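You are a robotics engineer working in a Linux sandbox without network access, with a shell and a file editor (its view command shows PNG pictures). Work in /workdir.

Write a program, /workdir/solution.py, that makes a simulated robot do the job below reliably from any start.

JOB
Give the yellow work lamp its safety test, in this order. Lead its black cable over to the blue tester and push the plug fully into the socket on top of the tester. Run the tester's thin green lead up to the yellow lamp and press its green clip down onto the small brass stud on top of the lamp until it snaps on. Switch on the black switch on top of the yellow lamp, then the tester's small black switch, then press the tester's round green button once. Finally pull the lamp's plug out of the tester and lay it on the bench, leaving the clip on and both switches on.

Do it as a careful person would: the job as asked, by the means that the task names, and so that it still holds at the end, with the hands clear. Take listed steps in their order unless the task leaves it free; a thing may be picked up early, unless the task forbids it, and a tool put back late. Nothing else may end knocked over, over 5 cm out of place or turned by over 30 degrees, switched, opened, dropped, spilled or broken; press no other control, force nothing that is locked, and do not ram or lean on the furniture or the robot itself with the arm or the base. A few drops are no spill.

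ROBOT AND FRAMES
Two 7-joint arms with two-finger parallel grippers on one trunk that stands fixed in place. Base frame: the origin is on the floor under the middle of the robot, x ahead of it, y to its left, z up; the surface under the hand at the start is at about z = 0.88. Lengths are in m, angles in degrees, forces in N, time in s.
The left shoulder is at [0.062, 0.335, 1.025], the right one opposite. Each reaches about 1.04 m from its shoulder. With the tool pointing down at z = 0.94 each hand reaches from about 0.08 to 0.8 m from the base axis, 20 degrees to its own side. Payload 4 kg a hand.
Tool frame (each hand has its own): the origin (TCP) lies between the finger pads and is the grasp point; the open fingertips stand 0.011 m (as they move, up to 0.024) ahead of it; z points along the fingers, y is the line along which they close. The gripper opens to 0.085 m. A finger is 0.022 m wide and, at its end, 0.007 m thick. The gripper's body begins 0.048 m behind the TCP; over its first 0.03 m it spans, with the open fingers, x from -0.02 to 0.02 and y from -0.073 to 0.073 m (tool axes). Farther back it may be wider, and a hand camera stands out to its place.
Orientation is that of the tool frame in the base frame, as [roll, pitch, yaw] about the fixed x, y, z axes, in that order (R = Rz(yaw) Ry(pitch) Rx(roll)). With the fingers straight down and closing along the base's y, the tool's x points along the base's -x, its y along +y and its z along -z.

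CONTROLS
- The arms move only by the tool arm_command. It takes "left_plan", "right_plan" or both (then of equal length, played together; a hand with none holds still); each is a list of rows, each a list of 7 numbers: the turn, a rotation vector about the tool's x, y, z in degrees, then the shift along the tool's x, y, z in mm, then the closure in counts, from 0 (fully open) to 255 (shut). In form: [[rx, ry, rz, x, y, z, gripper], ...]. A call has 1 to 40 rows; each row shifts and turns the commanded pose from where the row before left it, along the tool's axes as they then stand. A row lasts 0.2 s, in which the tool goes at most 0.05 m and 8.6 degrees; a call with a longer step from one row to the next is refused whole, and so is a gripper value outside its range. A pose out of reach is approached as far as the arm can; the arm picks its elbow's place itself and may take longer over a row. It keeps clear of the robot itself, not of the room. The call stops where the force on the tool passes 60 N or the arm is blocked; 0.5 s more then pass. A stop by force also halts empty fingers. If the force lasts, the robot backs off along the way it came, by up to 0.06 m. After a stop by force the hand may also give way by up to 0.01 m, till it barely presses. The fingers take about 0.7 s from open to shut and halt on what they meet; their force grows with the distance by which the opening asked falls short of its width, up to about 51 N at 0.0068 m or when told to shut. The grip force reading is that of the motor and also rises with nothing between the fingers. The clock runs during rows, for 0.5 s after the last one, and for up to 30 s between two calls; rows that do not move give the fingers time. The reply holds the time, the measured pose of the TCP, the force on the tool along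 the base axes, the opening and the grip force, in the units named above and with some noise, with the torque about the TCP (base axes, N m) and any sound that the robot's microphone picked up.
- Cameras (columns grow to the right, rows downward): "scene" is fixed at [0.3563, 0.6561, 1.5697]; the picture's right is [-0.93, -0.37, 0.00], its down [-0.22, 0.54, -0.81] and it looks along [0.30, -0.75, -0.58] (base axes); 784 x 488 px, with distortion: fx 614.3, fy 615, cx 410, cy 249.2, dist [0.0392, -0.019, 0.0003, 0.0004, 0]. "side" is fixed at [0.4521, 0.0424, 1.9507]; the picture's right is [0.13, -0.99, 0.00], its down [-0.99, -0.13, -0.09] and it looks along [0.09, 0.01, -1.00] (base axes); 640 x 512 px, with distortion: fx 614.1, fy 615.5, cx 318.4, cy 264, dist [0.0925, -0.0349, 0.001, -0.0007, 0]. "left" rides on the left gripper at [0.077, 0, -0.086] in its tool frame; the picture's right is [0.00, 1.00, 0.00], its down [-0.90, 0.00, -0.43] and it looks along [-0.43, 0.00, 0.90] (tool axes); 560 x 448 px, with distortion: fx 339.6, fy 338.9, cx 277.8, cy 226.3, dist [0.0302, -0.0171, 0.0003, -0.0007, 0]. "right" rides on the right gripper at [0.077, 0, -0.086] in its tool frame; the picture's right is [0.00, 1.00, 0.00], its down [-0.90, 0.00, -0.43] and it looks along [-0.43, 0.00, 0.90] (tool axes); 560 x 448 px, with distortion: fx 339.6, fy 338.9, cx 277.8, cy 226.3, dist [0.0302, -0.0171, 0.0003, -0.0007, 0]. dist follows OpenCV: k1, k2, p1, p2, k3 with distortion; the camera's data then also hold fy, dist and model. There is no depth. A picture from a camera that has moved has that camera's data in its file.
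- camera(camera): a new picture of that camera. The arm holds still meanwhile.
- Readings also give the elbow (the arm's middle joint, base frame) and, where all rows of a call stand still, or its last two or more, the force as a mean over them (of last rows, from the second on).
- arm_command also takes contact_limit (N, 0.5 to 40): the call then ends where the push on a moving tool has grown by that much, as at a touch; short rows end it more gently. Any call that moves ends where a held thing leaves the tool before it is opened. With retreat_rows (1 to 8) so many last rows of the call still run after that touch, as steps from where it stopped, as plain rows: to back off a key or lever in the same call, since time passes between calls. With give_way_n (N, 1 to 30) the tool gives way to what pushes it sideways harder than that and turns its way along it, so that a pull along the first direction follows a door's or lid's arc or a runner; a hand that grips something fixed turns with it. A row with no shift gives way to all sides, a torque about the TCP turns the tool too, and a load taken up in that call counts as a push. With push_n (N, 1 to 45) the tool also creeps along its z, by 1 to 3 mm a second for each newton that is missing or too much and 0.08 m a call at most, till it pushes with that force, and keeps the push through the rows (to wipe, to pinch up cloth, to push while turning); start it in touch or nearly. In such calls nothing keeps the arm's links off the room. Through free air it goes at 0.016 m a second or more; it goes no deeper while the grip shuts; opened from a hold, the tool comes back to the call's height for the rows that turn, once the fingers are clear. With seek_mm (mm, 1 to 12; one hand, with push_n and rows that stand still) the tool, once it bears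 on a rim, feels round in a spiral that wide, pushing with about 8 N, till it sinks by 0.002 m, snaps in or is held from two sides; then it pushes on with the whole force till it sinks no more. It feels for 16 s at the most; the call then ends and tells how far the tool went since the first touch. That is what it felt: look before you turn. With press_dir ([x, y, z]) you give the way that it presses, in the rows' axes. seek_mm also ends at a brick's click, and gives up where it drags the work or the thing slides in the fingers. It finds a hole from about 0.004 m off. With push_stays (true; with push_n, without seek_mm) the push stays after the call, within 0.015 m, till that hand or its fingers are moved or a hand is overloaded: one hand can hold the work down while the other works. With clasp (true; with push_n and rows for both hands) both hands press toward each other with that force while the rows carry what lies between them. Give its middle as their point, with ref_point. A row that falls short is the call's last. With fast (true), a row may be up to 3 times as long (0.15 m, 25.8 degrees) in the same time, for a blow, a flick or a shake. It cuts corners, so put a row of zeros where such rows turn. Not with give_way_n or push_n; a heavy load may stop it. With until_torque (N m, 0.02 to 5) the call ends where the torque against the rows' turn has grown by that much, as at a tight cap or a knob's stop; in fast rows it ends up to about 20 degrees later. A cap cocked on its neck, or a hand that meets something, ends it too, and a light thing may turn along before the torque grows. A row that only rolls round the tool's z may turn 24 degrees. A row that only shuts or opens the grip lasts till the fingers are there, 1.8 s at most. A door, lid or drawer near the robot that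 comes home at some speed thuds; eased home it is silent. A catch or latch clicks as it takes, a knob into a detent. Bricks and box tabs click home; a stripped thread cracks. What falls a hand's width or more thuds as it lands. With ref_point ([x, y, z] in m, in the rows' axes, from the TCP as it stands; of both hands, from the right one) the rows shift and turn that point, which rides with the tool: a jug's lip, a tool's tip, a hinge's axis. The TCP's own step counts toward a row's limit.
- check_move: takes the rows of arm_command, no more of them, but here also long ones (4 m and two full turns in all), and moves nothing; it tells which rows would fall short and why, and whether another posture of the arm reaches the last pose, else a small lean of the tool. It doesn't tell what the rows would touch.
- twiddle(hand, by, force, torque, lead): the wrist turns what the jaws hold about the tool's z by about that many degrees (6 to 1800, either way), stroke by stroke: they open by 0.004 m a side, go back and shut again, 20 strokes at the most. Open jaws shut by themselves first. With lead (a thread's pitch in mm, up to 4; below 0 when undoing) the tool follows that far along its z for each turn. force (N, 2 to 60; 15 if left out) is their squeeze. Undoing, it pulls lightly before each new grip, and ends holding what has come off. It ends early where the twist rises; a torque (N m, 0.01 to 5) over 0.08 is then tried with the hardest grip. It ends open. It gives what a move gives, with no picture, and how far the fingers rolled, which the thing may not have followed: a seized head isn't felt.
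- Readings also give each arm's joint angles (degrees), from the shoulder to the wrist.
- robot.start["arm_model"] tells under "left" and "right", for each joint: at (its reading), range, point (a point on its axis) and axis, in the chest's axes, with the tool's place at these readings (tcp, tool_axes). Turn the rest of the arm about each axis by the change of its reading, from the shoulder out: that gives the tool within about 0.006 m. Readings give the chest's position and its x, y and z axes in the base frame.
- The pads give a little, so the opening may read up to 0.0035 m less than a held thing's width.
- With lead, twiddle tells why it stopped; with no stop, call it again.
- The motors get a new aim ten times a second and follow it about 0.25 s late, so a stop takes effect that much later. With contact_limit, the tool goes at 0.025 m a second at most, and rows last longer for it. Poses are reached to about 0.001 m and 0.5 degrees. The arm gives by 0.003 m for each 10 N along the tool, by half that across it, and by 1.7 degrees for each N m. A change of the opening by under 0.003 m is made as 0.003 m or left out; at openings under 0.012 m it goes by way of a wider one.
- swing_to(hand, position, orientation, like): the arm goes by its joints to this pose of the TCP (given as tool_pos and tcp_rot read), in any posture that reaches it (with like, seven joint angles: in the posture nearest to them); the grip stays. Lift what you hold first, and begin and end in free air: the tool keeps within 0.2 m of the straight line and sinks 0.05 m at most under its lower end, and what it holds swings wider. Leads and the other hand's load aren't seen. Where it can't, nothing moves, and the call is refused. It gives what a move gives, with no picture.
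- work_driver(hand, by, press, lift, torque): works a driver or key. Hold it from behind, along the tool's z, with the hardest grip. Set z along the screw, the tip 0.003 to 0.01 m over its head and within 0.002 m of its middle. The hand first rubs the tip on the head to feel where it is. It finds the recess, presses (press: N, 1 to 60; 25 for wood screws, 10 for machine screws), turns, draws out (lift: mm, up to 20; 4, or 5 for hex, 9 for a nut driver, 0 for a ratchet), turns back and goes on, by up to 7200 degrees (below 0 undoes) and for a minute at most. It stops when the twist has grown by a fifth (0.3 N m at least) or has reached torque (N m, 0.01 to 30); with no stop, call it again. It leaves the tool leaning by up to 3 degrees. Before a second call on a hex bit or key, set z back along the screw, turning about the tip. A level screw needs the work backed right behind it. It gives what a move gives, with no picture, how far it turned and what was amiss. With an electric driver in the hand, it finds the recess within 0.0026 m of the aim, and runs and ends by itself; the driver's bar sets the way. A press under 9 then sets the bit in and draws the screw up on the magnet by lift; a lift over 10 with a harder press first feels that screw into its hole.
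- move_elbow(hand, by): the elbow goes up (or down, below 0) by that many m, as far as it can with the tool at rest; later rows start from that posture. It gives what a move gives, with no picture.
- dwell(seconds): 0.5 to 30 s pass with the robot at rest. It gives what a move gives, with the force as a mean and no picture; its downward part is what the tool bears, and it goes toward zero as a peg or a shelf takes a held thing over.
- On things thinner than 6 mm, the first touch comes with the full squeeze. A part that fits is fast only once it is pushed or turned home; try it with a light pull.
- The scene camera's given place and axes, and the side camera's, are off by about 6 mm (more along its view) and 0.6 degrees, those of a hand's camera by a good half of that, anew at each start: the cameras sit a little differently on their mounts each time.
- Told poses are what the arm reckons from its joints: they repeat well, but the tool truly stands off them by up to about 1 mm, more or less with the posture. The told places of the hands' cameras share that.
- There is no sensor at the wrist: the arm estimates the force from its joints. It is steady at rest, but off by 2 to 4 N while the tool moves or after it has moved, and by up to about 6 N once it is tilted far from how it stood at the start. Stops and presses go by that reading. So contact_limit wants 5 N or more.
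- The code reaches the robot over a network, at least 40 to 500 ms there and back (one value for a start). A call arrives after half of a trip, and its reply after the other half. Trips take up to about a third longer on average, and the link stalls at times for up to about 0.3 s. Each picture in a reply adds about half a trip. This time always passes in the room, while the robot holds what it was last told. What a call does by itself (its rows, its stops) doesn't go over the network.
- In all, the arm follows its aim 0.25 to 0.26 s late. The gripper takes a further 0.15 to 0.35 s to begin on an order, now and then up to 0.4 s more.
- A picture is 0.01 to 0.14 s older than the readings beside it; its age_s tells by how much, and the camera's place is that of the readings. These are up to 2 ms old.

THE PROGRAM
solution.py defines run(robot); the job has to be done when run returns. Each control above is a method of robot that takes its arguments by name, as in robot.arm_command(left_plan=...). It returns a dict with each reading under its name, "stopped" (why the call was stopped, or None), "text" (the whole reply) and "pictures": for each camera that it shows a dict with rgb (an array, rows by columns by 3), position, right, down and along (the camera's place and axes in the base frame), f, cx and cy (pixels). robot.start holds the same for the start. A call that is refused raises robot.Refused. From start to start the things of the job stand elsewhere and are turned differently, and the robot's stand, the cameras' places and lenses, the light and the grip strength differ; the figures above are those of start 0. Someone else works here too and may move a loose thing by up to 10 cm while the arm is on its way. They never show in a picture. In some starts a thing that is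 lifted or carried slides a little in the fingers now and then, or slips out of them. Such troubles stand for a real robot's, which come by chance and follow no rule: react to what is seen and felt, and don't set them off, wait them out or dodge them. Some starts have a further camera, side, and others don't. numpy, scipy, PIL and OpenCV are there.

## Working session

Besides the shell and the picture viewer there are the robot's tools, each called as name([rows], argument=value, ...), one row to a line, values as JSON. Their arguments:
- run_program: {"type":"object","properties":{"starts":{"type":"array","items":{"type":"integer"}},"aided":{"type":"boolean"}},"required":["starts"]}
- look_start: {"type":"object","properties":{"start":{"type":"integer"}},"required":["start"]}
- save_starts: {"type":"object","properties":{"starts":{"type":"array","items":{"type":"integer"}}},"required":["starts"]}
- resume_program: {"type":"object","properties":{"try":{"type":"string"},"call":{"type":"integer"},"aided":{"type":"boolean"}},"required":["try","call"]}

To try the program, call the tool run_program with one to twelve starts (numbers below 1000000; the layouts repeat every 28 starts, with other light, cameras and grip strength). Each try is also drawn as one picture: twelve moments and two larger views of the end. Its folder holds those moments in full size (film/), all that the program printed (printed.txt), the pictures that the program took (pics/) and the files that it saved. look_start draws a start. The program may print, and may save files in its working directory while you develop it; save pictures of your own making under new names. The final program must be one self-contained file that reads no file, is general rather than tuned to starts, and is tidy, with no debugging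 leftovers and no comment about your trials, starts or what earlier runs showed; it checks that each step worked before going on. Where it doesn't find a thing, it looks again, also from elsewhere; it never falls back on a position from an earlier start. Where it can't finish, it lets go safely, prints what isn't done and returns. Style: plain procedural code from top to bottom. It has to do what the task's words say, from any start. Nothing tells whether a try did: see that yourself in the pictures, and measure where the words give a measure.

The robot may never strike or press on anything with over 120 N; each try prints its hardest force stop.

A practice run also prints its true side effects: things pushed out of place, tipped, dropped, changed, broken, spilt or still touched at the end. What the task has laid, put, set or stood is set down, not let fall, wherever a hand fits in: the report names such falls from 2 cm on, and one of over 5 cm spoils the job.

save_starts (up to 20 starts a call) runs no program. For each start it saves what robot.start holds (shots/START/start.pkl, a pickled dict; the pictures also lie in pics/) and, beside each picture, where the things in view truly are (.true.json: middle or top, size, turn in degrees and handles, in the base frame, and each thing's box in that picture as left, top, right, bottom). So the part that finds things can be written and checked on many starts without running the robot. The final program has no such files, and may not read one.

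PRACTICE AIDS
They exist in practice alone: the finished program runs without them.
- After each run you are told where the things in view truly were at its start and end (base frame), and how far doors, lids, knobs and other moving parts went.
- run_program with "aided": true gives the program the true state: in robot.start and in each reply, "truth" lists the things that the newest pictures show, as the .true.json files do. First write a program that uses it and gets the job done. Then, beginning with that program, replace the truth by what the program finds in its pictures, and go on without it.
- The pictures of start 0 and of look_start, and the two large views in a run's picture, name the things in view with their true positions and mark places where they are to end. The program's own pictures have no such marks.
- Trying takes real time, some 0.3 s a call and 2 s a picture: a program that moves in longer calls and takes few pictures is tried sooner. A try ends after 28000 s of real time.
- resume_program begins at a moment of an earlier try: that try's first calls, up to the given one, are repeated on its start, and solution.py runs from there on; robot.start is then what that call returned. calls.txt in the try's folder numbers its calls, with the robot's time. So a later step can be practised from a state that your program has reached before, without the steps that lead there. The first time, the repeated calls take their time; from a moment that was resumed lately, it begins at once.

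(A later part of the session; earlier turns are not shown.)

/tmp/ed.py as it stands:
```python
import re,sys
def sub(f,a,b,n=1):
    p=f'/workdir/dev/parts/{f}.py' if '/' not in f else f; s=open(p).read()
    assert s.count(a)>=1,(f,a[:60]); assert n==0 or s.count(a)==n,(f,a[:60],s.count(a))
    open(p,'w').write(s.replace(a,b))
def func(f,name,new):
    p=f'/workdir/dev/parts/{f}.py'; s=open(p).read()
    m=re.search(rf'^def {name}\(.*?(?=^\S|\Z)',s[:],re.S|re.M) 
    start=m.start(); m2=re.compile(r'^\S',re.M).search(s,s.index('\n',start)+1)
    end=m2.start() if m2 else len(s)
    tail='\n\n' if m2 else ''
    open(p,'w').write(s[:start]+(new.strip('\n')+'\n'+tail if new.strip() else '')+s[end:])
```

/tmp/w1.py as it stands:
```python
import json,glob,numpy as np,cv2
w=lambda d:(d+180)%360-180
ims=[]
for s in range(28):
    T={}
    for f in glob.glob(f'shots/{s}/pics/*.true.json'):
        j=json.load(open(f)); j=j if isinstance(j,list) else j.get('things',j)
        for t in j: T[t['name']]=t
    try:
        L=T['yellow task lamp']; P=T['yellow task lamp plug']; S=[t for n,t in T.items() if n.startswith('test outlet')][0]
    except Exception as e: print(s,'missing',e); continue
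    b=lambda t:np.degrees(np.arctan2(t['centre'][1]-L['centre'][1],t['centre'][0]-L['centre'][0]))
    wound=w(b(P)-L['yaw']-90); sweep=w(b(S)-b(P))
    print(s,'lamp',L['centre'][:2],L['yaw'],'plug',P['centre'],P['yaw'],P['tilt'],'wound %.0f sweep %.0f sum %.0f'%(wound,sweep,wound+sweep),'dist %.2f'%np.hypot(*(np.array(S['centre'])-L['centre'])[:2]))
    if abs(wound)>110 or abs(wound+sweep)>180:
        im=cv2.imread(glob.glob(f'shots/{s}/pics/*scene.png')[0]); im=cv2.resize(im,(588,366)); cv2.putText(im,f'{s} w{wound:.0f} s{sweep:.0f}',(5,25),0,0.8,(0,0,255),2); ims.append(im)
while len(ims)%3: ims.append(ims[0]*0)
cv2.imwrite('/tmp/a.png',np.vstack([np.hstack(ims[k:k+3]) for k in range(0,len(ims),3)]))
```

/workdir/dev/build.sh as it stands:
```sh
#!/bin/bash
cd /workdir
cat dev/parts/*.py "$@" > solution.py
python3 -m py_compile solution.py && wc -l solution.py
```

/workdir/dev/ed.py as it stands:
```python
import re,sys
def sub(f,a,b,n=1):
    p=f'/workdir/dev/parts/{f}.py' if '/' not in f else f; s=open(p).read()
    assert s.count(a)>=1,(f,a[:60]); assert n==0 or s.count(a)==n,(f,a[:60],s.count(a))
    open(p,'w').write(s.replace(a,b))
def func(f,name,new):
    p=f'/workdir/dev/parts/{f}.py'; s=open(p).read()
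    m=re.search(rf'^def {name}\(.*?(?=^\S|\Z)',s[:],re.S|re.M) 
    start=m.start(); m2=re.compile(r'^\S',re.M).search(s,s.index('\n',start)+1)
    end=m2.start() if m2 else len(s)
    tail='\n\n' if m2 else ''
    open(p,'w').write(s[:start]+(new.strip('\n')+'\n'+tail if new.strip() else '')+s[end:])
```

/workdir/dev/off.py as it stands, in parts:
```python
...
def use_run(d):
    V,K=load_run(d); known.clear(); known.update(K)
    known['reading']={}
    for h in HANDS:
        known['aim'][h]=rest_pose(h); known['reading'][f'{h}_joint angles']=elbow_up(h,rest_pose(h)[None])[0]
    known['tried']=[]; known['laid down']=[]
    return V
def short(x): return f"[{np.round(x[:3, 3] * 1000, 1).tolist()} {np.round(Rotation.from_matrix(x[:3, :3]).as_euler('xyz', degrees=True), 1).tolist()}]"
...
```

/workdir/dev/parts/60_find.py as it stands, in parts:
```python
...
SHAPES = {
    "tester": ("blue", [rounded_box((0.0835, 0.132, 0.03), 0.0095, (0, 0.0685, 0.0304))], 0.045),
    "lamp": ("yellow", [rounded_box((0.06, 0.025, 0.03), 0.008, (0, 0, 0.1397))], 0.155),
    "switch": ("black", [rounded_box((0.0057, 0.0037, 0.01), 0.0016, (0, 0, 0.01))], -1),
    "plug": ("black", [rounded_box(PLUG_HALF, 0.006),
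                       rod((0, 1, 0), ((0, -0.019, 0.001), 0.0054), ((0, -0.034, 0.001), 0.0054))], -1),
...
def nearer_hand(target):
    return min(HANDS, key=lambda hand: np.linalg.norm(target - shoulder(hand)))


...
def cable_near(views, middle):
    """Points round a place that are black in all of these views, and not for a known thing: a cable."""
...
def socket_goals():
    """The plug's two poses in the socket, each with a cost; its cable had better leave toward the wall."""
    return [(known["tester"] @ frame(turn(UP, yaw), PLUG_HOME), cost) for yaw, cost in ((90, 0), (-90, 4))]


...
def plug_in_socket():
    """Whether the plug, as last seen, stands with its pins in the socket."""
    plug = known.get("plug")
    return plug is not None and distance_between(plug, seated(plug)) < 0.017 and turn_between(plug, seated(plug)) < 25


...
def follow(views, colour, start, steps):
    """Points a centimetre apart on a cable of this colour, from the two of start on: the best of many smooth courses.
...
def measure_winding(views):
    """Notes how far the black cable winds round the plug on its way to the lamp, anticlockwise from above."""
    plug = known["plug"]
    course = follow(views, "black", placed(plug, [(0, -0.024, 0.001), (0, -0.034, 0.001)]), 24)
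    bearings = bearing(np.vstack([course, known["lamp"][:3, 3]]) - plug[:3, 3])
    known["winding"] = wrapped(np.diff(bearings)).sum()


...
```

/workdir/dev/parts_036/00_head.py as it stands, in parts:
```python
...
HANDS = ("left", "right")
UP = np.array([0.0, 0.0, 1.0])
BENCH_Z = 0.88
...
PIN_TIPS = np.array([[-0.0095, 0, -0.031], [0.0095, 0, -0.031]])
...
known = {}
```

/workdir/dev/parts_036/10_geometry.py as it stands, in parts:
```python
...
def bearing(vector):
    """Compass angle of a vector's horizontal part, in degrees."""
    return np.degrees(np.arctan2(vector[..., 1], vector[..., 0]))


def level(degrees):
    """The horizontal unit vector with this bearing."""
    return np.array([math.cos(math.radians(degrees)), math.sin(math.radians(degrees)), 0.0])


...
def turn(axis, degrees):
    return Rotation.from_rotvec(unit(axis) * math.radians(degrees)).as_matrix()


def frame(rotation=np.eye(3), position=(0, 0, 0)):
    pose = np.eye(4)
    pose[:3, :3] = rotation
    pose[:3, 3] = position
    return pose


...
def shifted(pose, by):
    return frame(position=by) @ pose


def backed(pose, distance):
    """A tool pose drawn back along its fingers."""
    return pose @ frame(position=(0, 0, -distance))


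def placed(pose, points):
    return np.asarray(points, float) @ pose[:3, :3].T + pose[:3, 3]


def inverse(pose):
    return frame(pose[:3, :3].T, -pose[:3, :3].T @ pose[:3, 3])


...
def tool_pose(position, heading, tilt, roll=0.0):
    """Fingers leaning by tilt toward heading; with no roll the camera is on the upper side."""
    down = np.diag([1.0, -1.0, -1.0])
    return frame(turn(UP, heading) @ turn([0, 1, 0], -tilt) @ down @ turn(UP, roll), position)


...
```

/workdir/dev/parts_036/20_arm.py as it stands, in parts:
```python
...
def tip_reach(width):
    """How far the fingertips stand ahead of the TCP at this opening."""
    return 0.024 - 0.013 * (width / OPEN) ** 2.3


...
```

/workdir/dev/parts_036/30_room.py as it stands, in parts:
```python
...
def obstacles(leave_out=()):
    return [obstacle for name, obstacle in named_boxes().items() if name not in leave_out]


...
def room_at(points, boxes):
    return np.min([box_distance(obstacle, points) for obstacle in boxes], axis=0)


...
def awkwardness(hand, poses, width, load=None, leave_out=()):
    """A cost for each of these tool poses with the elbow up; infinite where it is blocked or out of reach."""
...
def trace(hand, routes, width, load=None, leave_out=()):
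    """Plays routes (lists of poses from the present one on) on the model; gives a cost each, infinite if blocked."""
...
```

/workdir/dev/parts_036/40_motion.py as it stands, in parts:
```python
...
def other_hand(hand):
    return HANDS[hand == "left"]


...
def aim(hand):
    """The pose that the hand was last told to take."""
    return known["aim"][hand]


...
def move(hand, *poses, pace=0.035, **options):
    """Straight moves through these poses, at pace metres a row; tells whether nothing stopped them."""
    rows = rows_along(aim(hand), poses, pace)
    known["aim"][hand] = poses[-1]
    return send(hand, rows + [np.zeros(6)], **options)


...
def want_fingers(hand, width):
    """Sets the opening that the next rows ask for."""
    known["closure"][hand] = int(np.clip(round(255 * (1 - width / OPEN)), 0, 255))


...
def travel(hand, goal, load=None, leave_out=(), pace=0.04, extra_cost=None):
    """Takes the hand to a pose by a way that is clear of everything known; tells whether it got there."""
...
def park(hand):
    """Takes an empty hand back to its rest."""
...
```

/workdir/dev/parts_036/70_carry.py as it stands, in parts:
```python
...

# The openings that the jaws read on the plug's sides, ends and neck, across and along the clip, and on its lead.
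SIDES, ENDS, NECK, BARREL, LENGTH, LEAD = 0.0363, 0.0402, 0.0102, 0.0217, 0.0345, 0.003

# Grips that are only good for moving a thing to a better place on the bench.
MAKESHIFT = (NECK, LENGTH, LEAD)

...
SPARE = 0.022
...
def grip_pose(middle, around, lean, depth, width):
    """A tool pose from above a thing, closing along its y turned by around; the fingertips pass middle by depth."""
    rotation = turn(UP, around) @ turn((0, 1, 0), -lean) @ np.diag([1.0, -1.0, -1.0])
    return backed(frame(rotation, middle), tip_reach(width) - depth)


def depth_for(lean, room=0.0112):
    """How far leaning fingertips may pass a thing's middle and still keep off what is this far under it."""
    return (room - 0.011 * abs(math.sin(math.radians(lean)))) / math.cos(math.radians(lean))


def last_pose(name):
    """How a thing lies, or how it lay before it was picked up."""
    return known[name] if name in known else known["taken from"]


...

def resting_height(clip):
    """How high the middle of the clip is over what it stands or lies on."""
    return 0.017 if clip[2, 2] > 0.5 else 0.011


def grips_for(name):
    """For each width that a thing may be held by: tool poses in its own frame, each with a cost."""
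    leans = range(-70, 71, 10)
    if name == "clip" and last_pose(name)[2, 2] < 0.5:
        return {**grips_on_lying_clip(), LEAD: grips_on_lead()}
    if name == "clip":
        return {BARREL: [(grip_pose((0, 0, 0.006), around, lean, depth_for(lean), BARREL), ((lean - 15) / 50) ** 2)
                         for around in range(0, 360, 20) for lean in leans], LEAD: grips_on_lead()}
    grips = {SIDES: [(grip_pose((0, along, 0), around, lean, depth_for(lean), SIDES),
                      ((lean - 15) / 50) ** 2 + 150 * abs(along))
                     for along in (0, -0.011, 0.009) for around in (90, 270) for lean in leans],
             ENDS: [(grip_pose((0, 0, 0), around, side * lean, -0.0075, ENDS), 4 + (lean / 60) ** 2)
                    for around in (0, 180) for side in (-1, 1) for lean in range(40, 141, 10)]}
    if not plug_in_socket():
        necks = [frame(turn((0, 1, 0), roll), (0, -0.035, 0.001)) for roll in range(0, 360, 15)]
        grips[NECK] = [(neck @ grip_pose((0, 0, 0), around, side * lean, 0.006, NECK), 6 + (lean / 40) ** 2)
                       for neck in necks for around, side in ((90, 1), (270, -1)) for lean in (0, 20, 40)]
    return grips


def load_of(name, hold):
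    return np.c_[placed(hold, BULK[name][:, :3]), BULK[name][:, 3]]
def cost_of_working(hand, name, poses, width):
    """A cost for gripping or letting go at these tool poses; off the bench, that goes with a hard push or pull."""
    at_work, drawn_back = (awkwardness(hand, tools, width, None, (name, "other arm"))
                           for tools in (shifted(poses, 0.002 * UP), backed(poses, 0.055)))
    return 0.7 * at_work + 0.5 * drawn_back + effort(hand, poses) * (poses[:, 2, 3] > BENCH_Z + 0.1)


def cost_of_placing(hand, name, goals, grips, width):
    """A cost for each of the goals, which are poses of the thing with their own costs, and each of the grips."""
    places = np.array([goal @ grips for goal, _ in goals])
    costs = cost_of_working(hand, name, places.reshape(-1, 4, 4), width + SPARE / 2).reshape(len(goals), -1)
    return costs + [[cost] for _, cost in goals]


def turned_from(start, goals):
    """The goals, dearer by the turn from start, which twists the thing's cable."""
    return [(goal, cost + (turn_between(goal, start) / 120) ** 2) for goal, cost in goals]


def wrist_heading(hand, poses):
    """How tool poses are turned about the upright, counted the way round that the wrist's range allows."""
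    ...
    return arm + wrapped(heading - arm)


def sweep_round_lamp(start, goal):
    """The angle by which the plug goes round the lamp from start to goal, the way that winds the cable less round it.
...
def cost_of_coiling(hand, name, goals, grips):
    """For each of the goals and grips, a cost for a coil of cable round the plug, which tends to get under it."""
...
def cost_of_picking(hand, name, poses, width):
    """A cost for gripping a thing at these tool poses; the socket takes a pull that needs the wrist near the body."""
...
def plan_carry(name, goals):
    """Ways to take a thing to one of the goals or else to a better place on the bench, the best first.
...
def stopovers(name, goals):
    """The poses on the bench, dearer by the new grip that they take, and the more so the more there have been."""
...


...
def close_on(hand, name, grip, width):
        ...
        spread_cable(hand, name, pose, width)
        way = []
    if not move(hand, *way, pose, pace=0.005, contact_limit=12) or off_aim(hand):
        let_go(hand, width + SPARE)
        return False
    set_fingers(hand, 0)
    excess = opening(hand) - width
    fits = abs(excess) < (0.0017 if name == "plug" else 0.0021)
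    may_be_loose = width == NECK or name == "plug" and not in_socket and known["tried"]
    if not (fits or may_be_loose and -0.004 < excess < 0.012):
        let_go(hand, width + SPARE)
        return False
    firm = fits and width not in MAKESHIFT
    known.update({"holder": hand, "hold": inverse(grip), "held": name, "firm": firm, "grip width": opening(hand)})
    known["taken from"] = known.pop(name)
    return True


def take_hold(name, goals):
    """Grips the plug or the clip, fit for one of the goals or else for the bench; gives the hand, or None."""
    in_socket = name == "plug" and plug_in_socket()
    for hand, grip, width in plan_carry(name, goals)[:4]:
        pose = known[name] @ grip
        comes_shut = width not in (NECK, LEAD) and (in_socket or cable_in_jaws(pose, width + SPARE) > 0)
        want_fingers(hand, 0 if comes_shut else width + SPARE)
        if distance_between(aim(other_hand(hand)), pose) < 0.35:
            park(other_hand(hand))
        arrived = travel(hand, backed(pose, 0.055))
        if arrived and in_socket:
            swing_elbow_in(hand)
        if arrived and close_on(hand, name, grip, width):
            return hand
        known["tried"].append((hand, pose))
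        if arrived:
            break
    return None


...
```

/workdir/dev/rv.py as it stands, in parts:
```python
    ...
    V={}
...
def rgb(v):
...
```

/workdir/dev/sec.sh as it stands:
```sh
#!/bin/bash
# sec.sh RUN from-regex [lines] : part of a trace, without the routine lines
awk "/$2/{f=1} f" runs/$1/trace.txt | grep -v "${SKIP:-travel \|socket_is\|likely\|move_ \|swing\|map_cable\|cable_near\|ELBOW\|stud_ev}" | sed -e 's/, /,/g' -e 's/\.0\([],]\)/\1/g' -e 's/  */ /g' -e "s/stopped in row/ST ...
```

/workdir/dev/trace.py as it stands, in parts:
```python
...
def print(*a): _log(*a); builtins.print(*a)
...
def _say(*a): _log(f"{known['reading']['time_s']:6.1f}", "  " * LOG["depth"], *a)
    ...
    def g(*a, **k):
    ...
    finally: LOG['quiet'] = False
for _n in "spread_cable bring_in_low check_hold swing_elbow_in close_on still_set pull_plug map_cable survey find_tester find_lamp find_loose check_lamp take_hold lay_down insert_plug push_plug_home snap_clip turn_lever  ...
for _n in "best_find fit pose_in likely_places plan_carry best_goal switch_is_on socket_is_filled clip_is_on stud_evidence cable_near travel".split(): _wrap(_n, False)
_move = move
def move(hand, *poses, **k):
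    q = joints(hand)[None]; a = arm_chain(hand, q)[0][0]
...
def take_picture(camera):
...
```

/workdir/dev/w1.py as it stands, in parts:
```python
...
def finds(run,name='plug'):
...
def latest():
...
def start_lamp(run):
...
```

```bash
cd /workdir; python3 - <<'E'
import sys; sys.path.insert(0,'dev')
from ed import *
sub('70_carry','''# The openings that the jaws read on the plug's sides, ends and neck, across and along the clip, and on its lead.
SIDES, ENDS, NECK, BARREL, LENGTH, LEAD = 0.0363, 0.0402, 0.0102, 0.0217, 0.0345, 0.003
''','''# The openings that the jaws read on the plug: its sides, its ends, its neck, and from its top to the tips of its pins.
SIDES, ENDS, NECK, PINS = 0.0363, 0.0402, 0.0102, 0.044

# The same across and along the clip, and on its lead.
BARREL, LENGTH, LEAD = 0.0217, 0.0345, 0.003
''')
sub('70_carry','MAKESHIFT = (NECK, LENGTH, LEAD)','MAKESHIFT = (NECK, PINS, LENGTH, LEAD)')
sub('70_carry','''                       for neck in necks for around, side in ((90, 1), (270, -1)) for lean in (0, 20, 40)]
''','''                       for neck in necks for around, side in ((90, 1), (270, -1)) for lean in (0, 20, 40)]
        flanks = [frame(turn(UP, yaw) @ turn((1, 0, 0), 90), (0, 0, -0.0088)) for yaw in range(45, 316, 15)]
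        grips[PINS] = [(flank @ grip_pose((0, 0, 0), around, 0, depth, PINS), 10 - 300 * depth)
                       for flank in flanks for around in (0, 180) for depth in (0.002, 0.006, 0.011)]
''')
sub('70_carry','may_be_loose = width == NECK or','may_be_loose = width in (NECK, PINS) or')
E
cat > dev/t3.py <<'E'
"""which resting poses of the plug have no grip"""
import off
from w1 import *
B=latest(); rng=np.random.default_rng(1); from collections import Counter
tot=Counter(); none=Counter(); only=Counter(); bad=[]
st={'up':(np.eye(3),0.031),'up20':(turn((1,0,0),20),0.03),'side':(turn((0,1,0),73),0.019),'side-':(turn((0,1,0),-73),0.019),'side90':(turn((0,1,0),90),0.0177),'top':(turn((0,1,0),180),0.0134),'nose':(turn((1,0,0),-73),0.021),'neck':(turn((1,0,0),50),0.027)}
for L in (19,20,15,11,3,22):
    run=B[L]; V=use_run('runs/'+run); known['lamp']=start_lamp(run); known['holder']=None; known['cable']=np.zeros((0,3)); known.pop('plug',0); known.pop('clip',0)
    for _ in range(160):
        name=list(st)[rng.integers(len(st))]; R,h=st[name]
        p=placed(known['tester'],(rng.uniform(0.1,0.3),rng.uniform(-0.1,0.5),h)); known.pop('plug',0)
        pose=frame(turn(UP,rng.uniform(-180,180))@R,p)
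        if room_at(placed(pose,np.vstack([PIN_TIPS,*SHAPES['plug'][1],[[0,-0.06,0]]])),obstacles(('bench',))).min()<0.012: continue
        known['plug']=pose; ok=set()
        for hand,(width,ch) in itertools.product(HANDS,grips_for('plug').items()):
            if np.isfinite(cost_of_working(hand,'plug',pose@np.array([g for g,_ in ch]),width+SPARE)).any(): ok.add(width)
        tot[name]+=1; none[name]+=not ok; only[name]+=ok=={PINS}
        if not ok: bad.append((name,L,np.round(placed(inverse(known['tester']),p)[:2],2).tolist(),round(p[0],2),round(bearing(-pose[:3,1])),round(float(room_at(p,obstacles(('bench','plug')))),3)))
for n in st: print(n,tot[n],'none',none[n],'only pins',only[n])
for b in sorted(bad): print(b)
E
python3 dev/t3.py
```

```text
up 80 none 4 only pins 0
up20 65 none 7 only pins 0
side 76 none 9 only pins 6
side- 73 none 6 only pins 5
side90 68 none 1 only pins 7
top 77 none 17 only pins 0
nose 91 none 5 only pins 1
neck 75 none 28 only pins 0
('neck', 3, [0.27, 0.06], np.float64(0.82), 52, 0.063)
('neck', 3, [0.3, 0.45], np.float64(0.85), 90, 0.039)
('neck', 11, [0.17, 0.18], np.float64(0.82), 120, 0.077)
('neck', 11, [0.19, 0.19], np.float64(0.83), 73, 0.058)
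('neck', 11, [0.24, 0.11], np.float64(0.89), -76, 0.078)
('neck', 11, [0.28, 0.03], np.float64(0.92), -74, 0.059)
('neck', 11, [0.29, 0.23], np.float64(0.94), -107, 0.029)
('neck', 15, [0.13, 0.49], np.float64(0.74), -63, 0.056)
('neck', 15, [0.18, 0.39], np.float64(0.78), -25, 0.037)
('neck', 15, [0.19, 0.04], np.float64(0.79), 95, 0.088)
('neck', 15, [0.25, 0.41], np.float64(0.85), -52, 0.076)
('neck', 15, [0.27, 0.3], np.float64(0.87), -123, 0.069)
('neck', 15, [0.28, 0.2], np.float64(0.88), -60, 0.055)
('neck', 15, [0.29, -0.01], np.float64(0.89), -72, 0.043)
('neck', 19, [0.29, 0.06], np.float64(0.84), -13, 0.042)
('neck', 20, [0.23, 0.46], np.float64(0.78), 106, 0.092)
('neck', 20, [0.24, 0.01], np.float64(0.79), 28, 0.067)
('neck', 20, [0.24, 0.03], np.float64(0.79), -56, 0.069)
('neck', 20, [0.26, 0.12], np.float64(0.81), -75, 0.062)
('neck', 20, [0.28, -0.01], np.float64(0.83), 80, 0.052)
('neck', 20, [0.28, 0.44], np.float64(0.83), 99, 0.057)
('neck', 22, [0.18, -0.03], np.float64(0.78), -65, 0.086)
('neck', 22, [0.2, -0.07], np.float64(0.8), 97, 0.094)
('neck', 22, [0.21, -0.03], np.float64(0.81), 92, 0.085)
('neck', 22, [0.23, -0.0], np.float64(0.83), -83, 0.071)
('neck', 22, [0.28, 0.28], np.float64(0.88), 114, 0.059)
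('neck', 22, [0.29, 0.12], np.float64(0.89), 9, 0.045)
('neck', 22, [0.29, 0.15], np.float64(0.89), 25, 0.043)
('nose', 20, [0.27, 0.13], np.float64(0.82), -14, 0.05)
('nose', 20, [0.29, 0.14], np.float64(0.84), 1, 0.043)
('nose', 22, [0.19, 0.5], np.float64(0.79), -117, 0.044)
('nose', 22, [0.26, 0.49], np.float64(0.86), 82, 0.044)
('nose', 22, [0.29, 0.48], np.float64(0.89), -27, 0.042)
('side', 11, [0.27, 0.45], np.float64(0.92), 97, 0.051)
('side', 11, [0.29, 0.48], np.float64(0.93), 118, 0.048)
('side', 15, [0.22, 0.03], np.float64(0.82), 15, 0.084)
('side', 15, [0.25, 0.22], np.float64(0.85), 81, 0.085)
('side', 19, [0.21, -0.08], np.float64(0.76), 1, 0.082)
('side', 19, [0.26, 0.46], np.float64(0.8), 44, 0.079)
('side', 20, [0.26, 0.04], np.float64(0.81), 36, 0.071)
('side', 22, [0.17, -0.08], np.float64(0.77), -34, 0.072)
('side', 22, [0.27, -0.07], np.float64(0.87), 67, 0.063)
('side-', 3, [0.26, -0.01], np.float64(0.81), -45, 0.071)
('side-', 11, [0.21, 0.48], np.float64(0.86), -28, 0.079)
('side-', 19, [0.18, 0.18], np.float64(0.73), 18, 0.056)
('side-', 19, [0.27, 0.43], np.float64(0.81), -32, 0.063)
('side-', 22, [0.23, -0.03], np.float64(0.83), -48, 0.081)
('side-', 22, [0.24, -0.04], np.float64(0.84), 18, 0.075)
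('side90', 15, [0.23, 0.28], np.float64(0.83), 13, 0.039)
('top', 3, [0.14, 0.36], np.float64(0.69), 65, 0.062)
('top', 3, [0.17, 0.43], np.float64(0.72), 137, 0.049)
('top', 3, [0.18, 0.49], np.float64(0.73), -17, 0.082)
('top', 11, [0.13, 0.45], np.float64(0.78), -3, 0.079)
('top', 11, [0.26, -0.07], np.float64(0.91), -73, 0.071)
('top', 15, [0.13, 0.18], np.float64(0.74), 109, 0.035)
('top', 15, [0.22, 0.46], np.float64(0.82), 57, 0.106)
('top', 15, [0.22, 0.5], np.float64(0.82), -39, 0.091)
('top', 15, [0.23, 0.46], np.float64(0.83), 10, 0.103)
('top', 15, [0.27, 0.29], np.float64(0.88), -82, 0.061)
('top', 15, [0.28, 0.27], np.float64(0.88), 160, 0.053)
('top', 19, [0.16, -0.04], np.float64(0.71), -3, 0.058)
('top', 20, [0.15, 0.36], np.float64(0.69), -16, 0.051)
('top', 20, [0.16, 0.04], np.float64(0.71), -1, 0.056)
('top', 20, [0.26, 0.47], np.float64(0.81), 63, 0.077)
('top', 22, [0.16, -0.01], np.float64(0.76), 135, 0.057)
('top', 22, [0.3, 0.05], np.float64(0.9), -73, 0.037)
('up', 15, [0.23, 0.21], np.float64(0.83), 89, 0.074)
('up', 15, [0.29, 0.41], np.float64(0.89), -65, 0.046)
('up', 19, [0.13, 0.1], np.float64(0.67), 70, 0.035)
('up', 22, [0.26, 0.47], np.float64(0.86), -7, 0.033)
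('up20', 11, [0.14, 0.06], np.float64(0.79), -106, 0.044)
('up20', 11, [0.2, -0.05], np.float64(0.84), -63, 0.096)
('up20', 11, [0.22, -0.1], np.float64(0.87), 34, 0.068)
('up20', 11, [0.25, 0.47], np.float64(0.9), 62, 0.061)
('up20', 15, [0.15, 0.06], np.float64(0.75), 94, 0.055)
('up20', 20, [0.24, 0.1], np.float64(0.79), 64, 0.069)
('up20', 20, [0.29, 0.35], np.float64(0.84), -104, 0.042)
```

```bash
cd /workdir; python3 - <<'E'
import sys; sys.path.insert(0,'dev')
from ed import *
sub('70_carry','''        flanks = [frame(turn(UP, yaw) @ turn((1, 0, 0), 90), (0, 0, -0.0088)) for yaw in range(45, 316, 15)]
        grips[PINS] = [(flank @ grip_pose((0, 0, 0), around, 0, depth, PINS), 10 - 300 * depth)
                       for flank in flanks for around in (0, 180) for depth in (0.002, 0.006, 0.011)]
''','''    if abs(last_pose(name)[2, 2]) < 0.6:
        grips[PINS] = grips_on_lying_plug()
''')
sub('70_carry','''def resting_height(clip):''','''def grips_on_lying_plug():
    """Grips that close level on the plug's top and on the tips of its pins."""
    plug, grips = last_pose("plug"), []
    middle = plug[:3, 3] - 0.008 * level(bearing(plug[:3, 2]))
    for side, askew, lean in itertools.product((-90, 90), (0, -20, 20), range(-60, 61, 10)):
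        pose = grip_pose(middle, bearing(plug[:3, 2]) + side + askew, lean, depth_for(lean, 0.012), PINS)
        grips.append((inverse(plug) @ pose, 7 + (lean / 40) ** 2 + abs(askew) / 5))
    return grips


def resting_height(clip):''')
E
python3 dev/t3.py | grep -v "^('neck\|^('top"; cat > /tmp/t.py <<'E'
import sys; sys.path.insert(0,'/workdir/dev')
import off
from w1 import *
run='036_start159'; V=use_run('runs/'+run); ids,pose,score,_=finds(run)[1]; vs=[rgb(V[i]) for i in ids]
known['plug']=pose; known['holder']=None; known['cable']=cable_near(vs,pose[:3,3]); measure_winding(vs); print(known['winding'])
goals=socket_goals(); t=time.time(); plans=plan_carry('plug',goals); print(len(plans),time.time()-t)
for hand,grip,width in plans[:3]:
    ends=stopovers('plug',goals); c=(cost_of_placing(hand,'plug',turned_from(pose,ends),grip[None],width)+cost_of_coiling(hand,'plug',ends,grip[None]))[:,0]; g=ends[np.argmin(c)][0]
    spin=wrist_heading(hand,g@grip)-wrist_heading(hand,pose@grip)
    print(hand,width,short(pose@grip),cost_of_picking(hand,'plug',(pose@grip)[None],width),short(g),c.min(),spin,known['winding']+sweep_round_lamp(pose,g)-spin)
E
python3 /tmp/t.py
```

```text
up 80 none 4 only pins 0
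up20 65 none 7 only pins 0
side 76 none 4 only pins 11
side- 73 none 0 only pins 11
side90 68 none 1 only pins 7
top 77 none 17 only pins 0
nose 91 none 4 only pins 2
neck 75 none 28 only pins 0
('nose', 20, [0.27, 0.13], np.float64(0.82), -14, 0.05)
('nose', 20, [0.29, 0.14], np.float64(0.84), 1, 0.043)
('nose', 22, [0.26, 0.49], np.float64(0.86), 82, 0.044)
('nose', 22, [0.29, 0.48], np.float64(0.89), -27, 0.042)
('side', 11, [0.27, 0.45], np.float64(0.92), 97, 0.051)
('side', 11, [0.29, 0.48], np.float64(0.93), 118, 0.048)
('side', 15, [0.23, 0.24], np.float64(0.83), -4, 0.06)
('side', 22, [0.27, -0.07], np.float64(0.87), 67, 0.063)
('side90', 15, [0.23, 0.28], np.float64(0.83), 13, 0.039)
('up', 15, [0.23, 0.21], np.float64(0.83), 89, 0.074)
('up', 15, [0.29, 0.41], np.float64(0.89), -65, 0.046)
('up', 19, [0.13, 0.1], np.float64(0.67), 70, 0.035)
('up', 22, [0.26, 0.47], np.float64(0.86), -7, 0.033)
('up20', 11, [0.14, 0.06], np.float64(0.79), -106, 0.044)
('up20', 11, [0.2, -0.05], np.float64(0.84), -63, 0.096)
('up20', 11, [0.22, -0.1], np.float64(0.87), 34, 0.068)
('up20', 11, [0.25, 0.47], np.float64(0.9), 62, 0.061)
('up20', 15, [0.15, 0.06], np.float64(0.75), 94, 0.055)
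('up20', 20, [0.24, 0.1], np.float64(0.79), 64, 0.069)
('up20', 20, [0.29, 0.35], np.float64(0.84), -104, 0.042)
243.69021453334258
17 4.6974406242370605
left 0.044 [[791.9, 225.7, 910.8] [-180.0, 20.0, -178.1]] [3.90367996] [[388.9, 95.1, 897.7] [90.0, 90.0, 0.0]] 35.53571938522442 181.11973603950415 176.24325872926508
left 0.044 [[789.3, 225.6, 911.0] [-180.0, 30.0, -178.1]] [4.26204174] [[388.9, 95.1, 897.7] [90.0, 90.0, 0.0]] 35.42437865032681 182.68813501618132 174.6748597525879
left 0.044 [[794.3, 225.7, 909.9] [-180.0, 10.0, -178.1]] [5.32076391] [[388.9, 95.1, 897.7] [90.0, 90.0, 0.0]] 35.65840611548976 179.59835469941305 177.76464006935618<sys>:0: UserWarning: Gimbal lock detected. Setting third angle to zero since it is not possible to uniquely determine all angles.
```

```bash
cd /workdir; cat > /tmp/t.py <<'E'
import sys; sys.path.insert(0,'/workdir/dev')
import off
from w1 import *
for run in ('036_start159','035_start131','036_start144'):
    V=use_run('runs/'+run); ids,pose,score,_=finds(run)[0]; vs=[rgb(V[i]) for i in ids]
    known['plug']=pose; known['holder']=None; known['lamp']=start_lamp(run)
    c=follow(vs,'black',placed(pose,[(0,-0.024,0.001),(0,-0.034,0.001)]),26)
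    print(run,short(pose)); print(np.round(placed(inverse(pose),c)*1000).astype(int)[8:].tolist())
    cb=cable_near(vs,pose[:3,3]); q=placed(inverse(pose),cb)*1000
    for y in range(-24,37,6):
        m=(np.abs(q[:,1]-y)<3)&(np.abs(q[:,0])<50)
        print(y,m.sum(),end=' ')
        for s in (-1,1):
            k=m&(q[:,0]*s>0)
            if k.sum(): print(f"x {q[k,0].min():.0f}..{q[k,0].max():.0f} z {q[k,2].min():.0f}..{q[k,2].max():.0f}",end=' | ')
        print()
E
python3 /tmp/t.py 2>&1 | grep -v Gimbal; W=190 dev/sec.sh 036_start144 "close_on" 14 | grep -v " fit \|pose_in"
```

```text
036_start159 [[792.6, 242.1, 908.1] [8.0, -1.8, 73.3]]
[[18, -89, 15], [22, -86, 24], [24, -80, 32], [26, -73, 39], [29, -66, 45], [31, -57, 49], [33, -47, 51], [32, -37, 50], [32, -28, 47], [28, -19, 44], [24, -10, 42], [19, -2, 40], [13, 6, 37], [7, 12, 31], [1, 17, 26], [-7, 21, 20], [-15, 24, 15], [-22, 27, 9], [-31, 28, 4], [-39, 30, -1]]
-24 36 x 25..33 z 32..62 | 
-18 12 x 23..31 z -12..55 | 
-12 4 x 22..25 z -9..-0 | 
-6 4 x 22..24 z -10..-4 | 
0 0 
6 0 
12 0 
18 1 x -25..-25 z -3..-3 | 
24 68 x -50..-19 z -21..14 | 
30 122 x -50..-17 z -15..46 | 
36 36 x -46..-13 z 2..52 | 
035_start131 [[793.1, 241.4, 911.1] [8.2, -1.0, 73.5]]
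[[17, -88, 19], [21, -84, 28], [24, -79, 35], [28, -72, 42], [30, -64, 47], [31, -54, 50], [32, -44, 51], [30, -34, 51], [28, -25, 48], [26, -16, 45], [23, -8, 39], [19, -1, 33], [14, 6, 28], [9, 13, 24], [2, 18, 19], [-7, 22, 16], [-16, 24, 11], [-24, 26, 6], [-33, 28, 1], [-42, 29, -2]]
-24 32 x 24..32 z 32..66 | 
-18 11 x 25..30 z 41..56 | 
-12 0 
-6 0 
0 0 
6 0 
12 0 
18 2 x -25..-25 z -4..-1 | 
24 72 x -50..-19 z -22..14 | 
30 111 x -50..-17 z -16..47 | 
36 30 x -46..-13 z 7..55 | 
036_start144 [[752.1, 47.5, 911.3] [1.3, 1.8, 172.1]]
[[-2, -99, -20], [-6, -108, -22], [-9, -118, -23], [-12, -127, -24], [-15, -137, -25], [-19, -146, -25], [-22, -156, -26], [-27, -164, -28], [-33, -172, -28], [-39, -180, -28], [-45, -188, -28], [-51, -196, -28], [-59, -203, -28], [-66, -210, -28], [-74, -215, -28], [-82, -222, -27], [-90, -227, -28], [-98, -232, -28], [-106, -239, -27], [-113, -246, -27]]
-24 109 x -49..-29 z -26..67 | 
-18 152 x -49..-24 z -29..67 | 
-12 159 x -49..-21 z -30..67 | 
-6 150 x -41..-14 z -14..67 | 
0 109 x -31..-11 z -2..67 | 
6 33 x -25..-9 z 13..67 | 
12 53 x 25..44 z -15..15 | 
18 107 x 25..50 z -15..27 | 
24 0 
30 0 
36 0 
 69.3 close_on right plug [[0,16.8,13.5] [-180,-30,-90]] 0.036
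 69.3 #28 pic right
 69.3 spread_cable right plug [[750.6,30.9,926.5] [178,-29.2,83.1]] 0.036
 71.8 #29 arm_c R 6 {'contact_limit': 6} [747.4,16.2,952.2] [178.1,-29.1,82.8] F [-0.6,-1.3,0.8] w 0.0 
 73.4 #30 arm_c R 1 [747.5,16.1,952.7] [178,-29.2,82.9] F [-0.6,-1.1,0.8] w 0.0585 
 73.4 spread_cable -> None
 75.8 #31 arm_c R 8 {'contact_limit': 12} [750.7,30.5,927.1] [178.1,-29.2,82.8] F [-0.4,-0.2,3.2] w 0.0585 
 81.6 #32 arm_c R 1 [750.2,30.3,927.1] [178.3,-29.2,82.9] F [-1.6,0.8,3] w 0.0396 
 83.0 #33 arm_c R 1 [750.9,30.7,926.4] [177.7,-29.3,83.2] F [1.6,-1.7,1.1] w 0.0588 
 85.1 #34 arm_c R 6 [746.4,9.1,979.6] [177.8,-29.3,83.2] F [-0.1,-0.2,-0.1] w 0.0588 
 85.1 close_on -> False
 85.1 take_hold -> None cpu 5.8
 85.1 find_loose plug
```

```bash
cd /workdir; python3 - <<'E'
import sys; sys.path.insert(0,'dev')
from ed import *
sub('70_carry','''def take_hold(name, goals):
    """Grips the plug or the clip, fit for one of the goals or else for the bench; gives the hand, or None."""
    in_socket = name == "plug" and plug_in_socket()
    for hand, grip, width in plan_carry(name, goals)[:4]:
''','''def nudge(name):
    """Pushes a thing that lies too awkwardly for any grip toward more room, with shut fingertips."""
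    middle = np.r_[known[name][:2, 3], max(known[name][2, 3] - 0.008, BENCH_Z + 0.012)]
    hand, strokes, costs = nearer_hand(middle), [], []
    for way, heading, tilt in itertools.product(range(0, 360, 30), range(-90, 91, 30), (0, 20, 40)):
        touch = backed(tool_pose(middle, heading, tilt), tip_reach(0))
        strokes.append([shifted(touch, along * level(way)) for along in (-0.045, 0.0, 0.04)])
        room = room_at(middle + 0.07 * level(way), obstacles(("bench", name)))
        costs.append(100 * max(0, 0.1 - room) + level(way)[0] + known["random"].uniform())
    park(other_hand(hand))
    for poses, leave_out in zip(np.swapaxes(strokes, 0, 1), ((), (name,), (name,))):
        costs = costs + awkwardness(hand, poses, 0.0, None, leave_out) / 3
    stroke = strokes[np.argmin(costs)]
    want_fingers(hand, 0)
    if np.isfinite(costs.min()) and travel(hand, backed(stroke[0], 0.05)):
        move(hand, *stroke, pace=0.005, contact_limit=10)
        move(hand, backed(aim(hand), 0.05), pace=0.015)


def take_hold(name, goals):
    """Grips the plug or the clip, fit for one of the goals or else for the bench; gives the hand, or None."""
    in_socket, plans = name == "plug" and plug_in_socket(), plan_carry(name, goals)
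    if not plans and not in_socket:
        nudge(name)
    for hand, grip, width in plans[:4]:
''')
E
cat >> dev/t3.py <<'E'
E
python3 - <<'E'
s=open('/workdir/dev/t3.py').read()
s=s.replace("        if not ok: bad.append((name,L,","""        if not ok:
            got=[]; off.park=lambda h:True; off.travel=lambda h,p:got.append(p); known['closure']={h:0 for h in HANDS}; off.nudge('plug')
        if not ok: bad.append((bool(got),name,L,""")
open('/workdir/dev/t3.py','w').write(s)
E
python3 dev/t3.py > /tmp/o1; grep -c "^(True" /tmp/o1; grep "^(False" /tmp/o1; cat dev/res.sh dev/mkres2.py | head -60
```

```text
43
(False, 'neck', 3, [0.27, 0.06], np.float64(0.82), 52, 0.063)
(False, 'neck', 11, [0.28, 0.03], np.float64(0.92), -74, 0.059)
(False, 'neck', 11, [0.29, 0.23], np.float64(0.94), -107, 0.029)
(False, 'neck', 15, [0.27, 0.3], np.float64(0.87), -123, 0.069)
(False, 'neck', 15, [0.29, -0.01], np.float64(0.89), -72, 0.043)
(False, 'neck', 19, [0.29, 0.06], np.float64(0.84), -13, 0.042)
(False, 'neck', 20, [0.26, 0.12], np.float64(0.81), -75, 0.062)
(False, 'neck', 20, [0.28, -0.01], np.float64(0.83), 80, 0.052)
(False, 'neck', 22, [0.28, 0.28], np.float64(0.88), 114, 0.059)
(False, 'neck', 22, [0.29, 0.12], np.float64(0.89), 9, 0.045)
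(False, 'nose', 20, [0.27, 0.13], np.float64(0.82), -14, 0.05)
(False, 'nose', 20, [0.29, 0.14], np.float64(0.84), 1, 0.043)
(False, 'nose', 22, [0.26, 0.49], np.float64(0.86), 82, 0.044)
(False, 'nose', 22, [0.29, 0.48], np.float64(0.89), -27, 0.042)
(False, 'side', 11, [0.27, 0.45], np.float64(0.92), 97, 0.051)
(False, 'side', 11, [0.29, 0.48], np.float64(0.93), 118, 0.048)
(False, 'side90', 15, [0.23, 0.28], np.float64(0.83), 13, 0.039)
(False, 'top', 15, [0.27, 0.29], np.float64(0.88), -82, 0.061)
(False, 'top', 15, [0.28, 0.27], np.float64(0.88), 160, 0.053)
(False, 'top', 22, [0.3, 0.05], np.float64(0.9), -73, 0.037)
(False, 'up', 22, [0.26, 0.47], np.float64(0.86), -7, 0.033)
(False, 'up20', 20, [0.29, 0.35], np.float64(0.84), -104, 0.042)
#!/bin/bash
# res.sh 017 : one line per run
for d in /workdir/runs/$1_*; do echo "$(basename $d) t=$(grep -a '^ *[0-9]' $d/trace.txt | tail -1 | awk '{print $1}') done=$(grep -c '^Done' $d/trace.txt) grips=$(grep -c 'close_on ->' $d/trace.txt) surveys=$(grep -c 'survey ->' $d/trace.txt) levers=$(grep -c 'turn_lever ->' $d/trace.txt) stops=$(grep -c 'passed\|blocked' $d/trace.txt) $(grep -a 'Giving' $d/trace.txt)"; done
"""python3 dev/mkres2.py RUN:CALL ... > dev/x_state.py : resume clip_on with empty hands"""
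import sys,re,pickle,subprocess,numpy as np
print('\n\nSTATES = {}')
for a in sys.argv[1:]:
    r,c=a.split(':'); out=subprocess.run(['python3','/workdir/dev/mkres.py',r,c],capture_output=True,text=True).stdout
    L=open(f'/workdir/runs/{r}/trace.txt').read().split('\n'); end=next(i for i,l in enumerate(L) if re.search(rf'#{c} ',l))
    clip=next(re.search(r'clip (\[[^]]*\]) y',l)[1] for l in L[end:] if re.search(r'pic .*clip \[',l))
    print(f'STATES[{L[end].split()[0]}] = ',re.search(r'STATE = (.*)',out)[1],',',clip)
print('''
def run(robot):
    state, clip = STATES[min(STATES, key=lambda t: abs(t - robot.start["time_s"]))]
    known.clear()
    known.update({"robot": robot, "reading": robot.start, "random": np.random.default_rng(0), "sounds": [], "tried": [], "clip is on": False, "cable": np.zeros((0, 3))})
    known.update(state); known["holder"] = None
    known["closure"] = dict.fromkeys(HANDS, 0)
    known["aim"] = {hand: measured(hand) for hand in HANDS}
    known["plug"] = socket_goals()[0][0]; known["clip"] = frame(position=clip)
    print("clip_on", clip_on())
    take_picture("scene")
    clear_away()
''')
```

```bash
cd /workdir; cat > dev/x_plug.py <<'E'


# ---- experiment: plug step only; a forced nudge first except on the coiled layout
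_take_hold0 = take_hold
def take_hold(name, goals):
    if not known.get("nudged") and abs(known["plug"][1, 3] - 0.241) > 0.01:
        known["nudged"] = True
        nudge(name)
        return None
    return _take_hold0(name, goals)
def clip_on():
    take_picture("scene")
    return False
E
sed -i 's/"spread_cable bring_in_low/"nudge measure_winding spread_cable bring_in_low/' dev/trace.py
python3 - <<'E'
s=open('/workdir/dev/trace.py').read()
s=s.replace('_move = move\n','''_mw = measure_winding
def measure_winding(views):
    _mw(views); _say('WINDING', round(known['winding']))
_move = move
''').replace('"nudge measure_winding ','"nudge ')
open('/workdir/dev/trace.py','w').write(s)
E
dev/build.sh dev/x_plug.py dev/trace.py
```

```text
2199 solution.py
```

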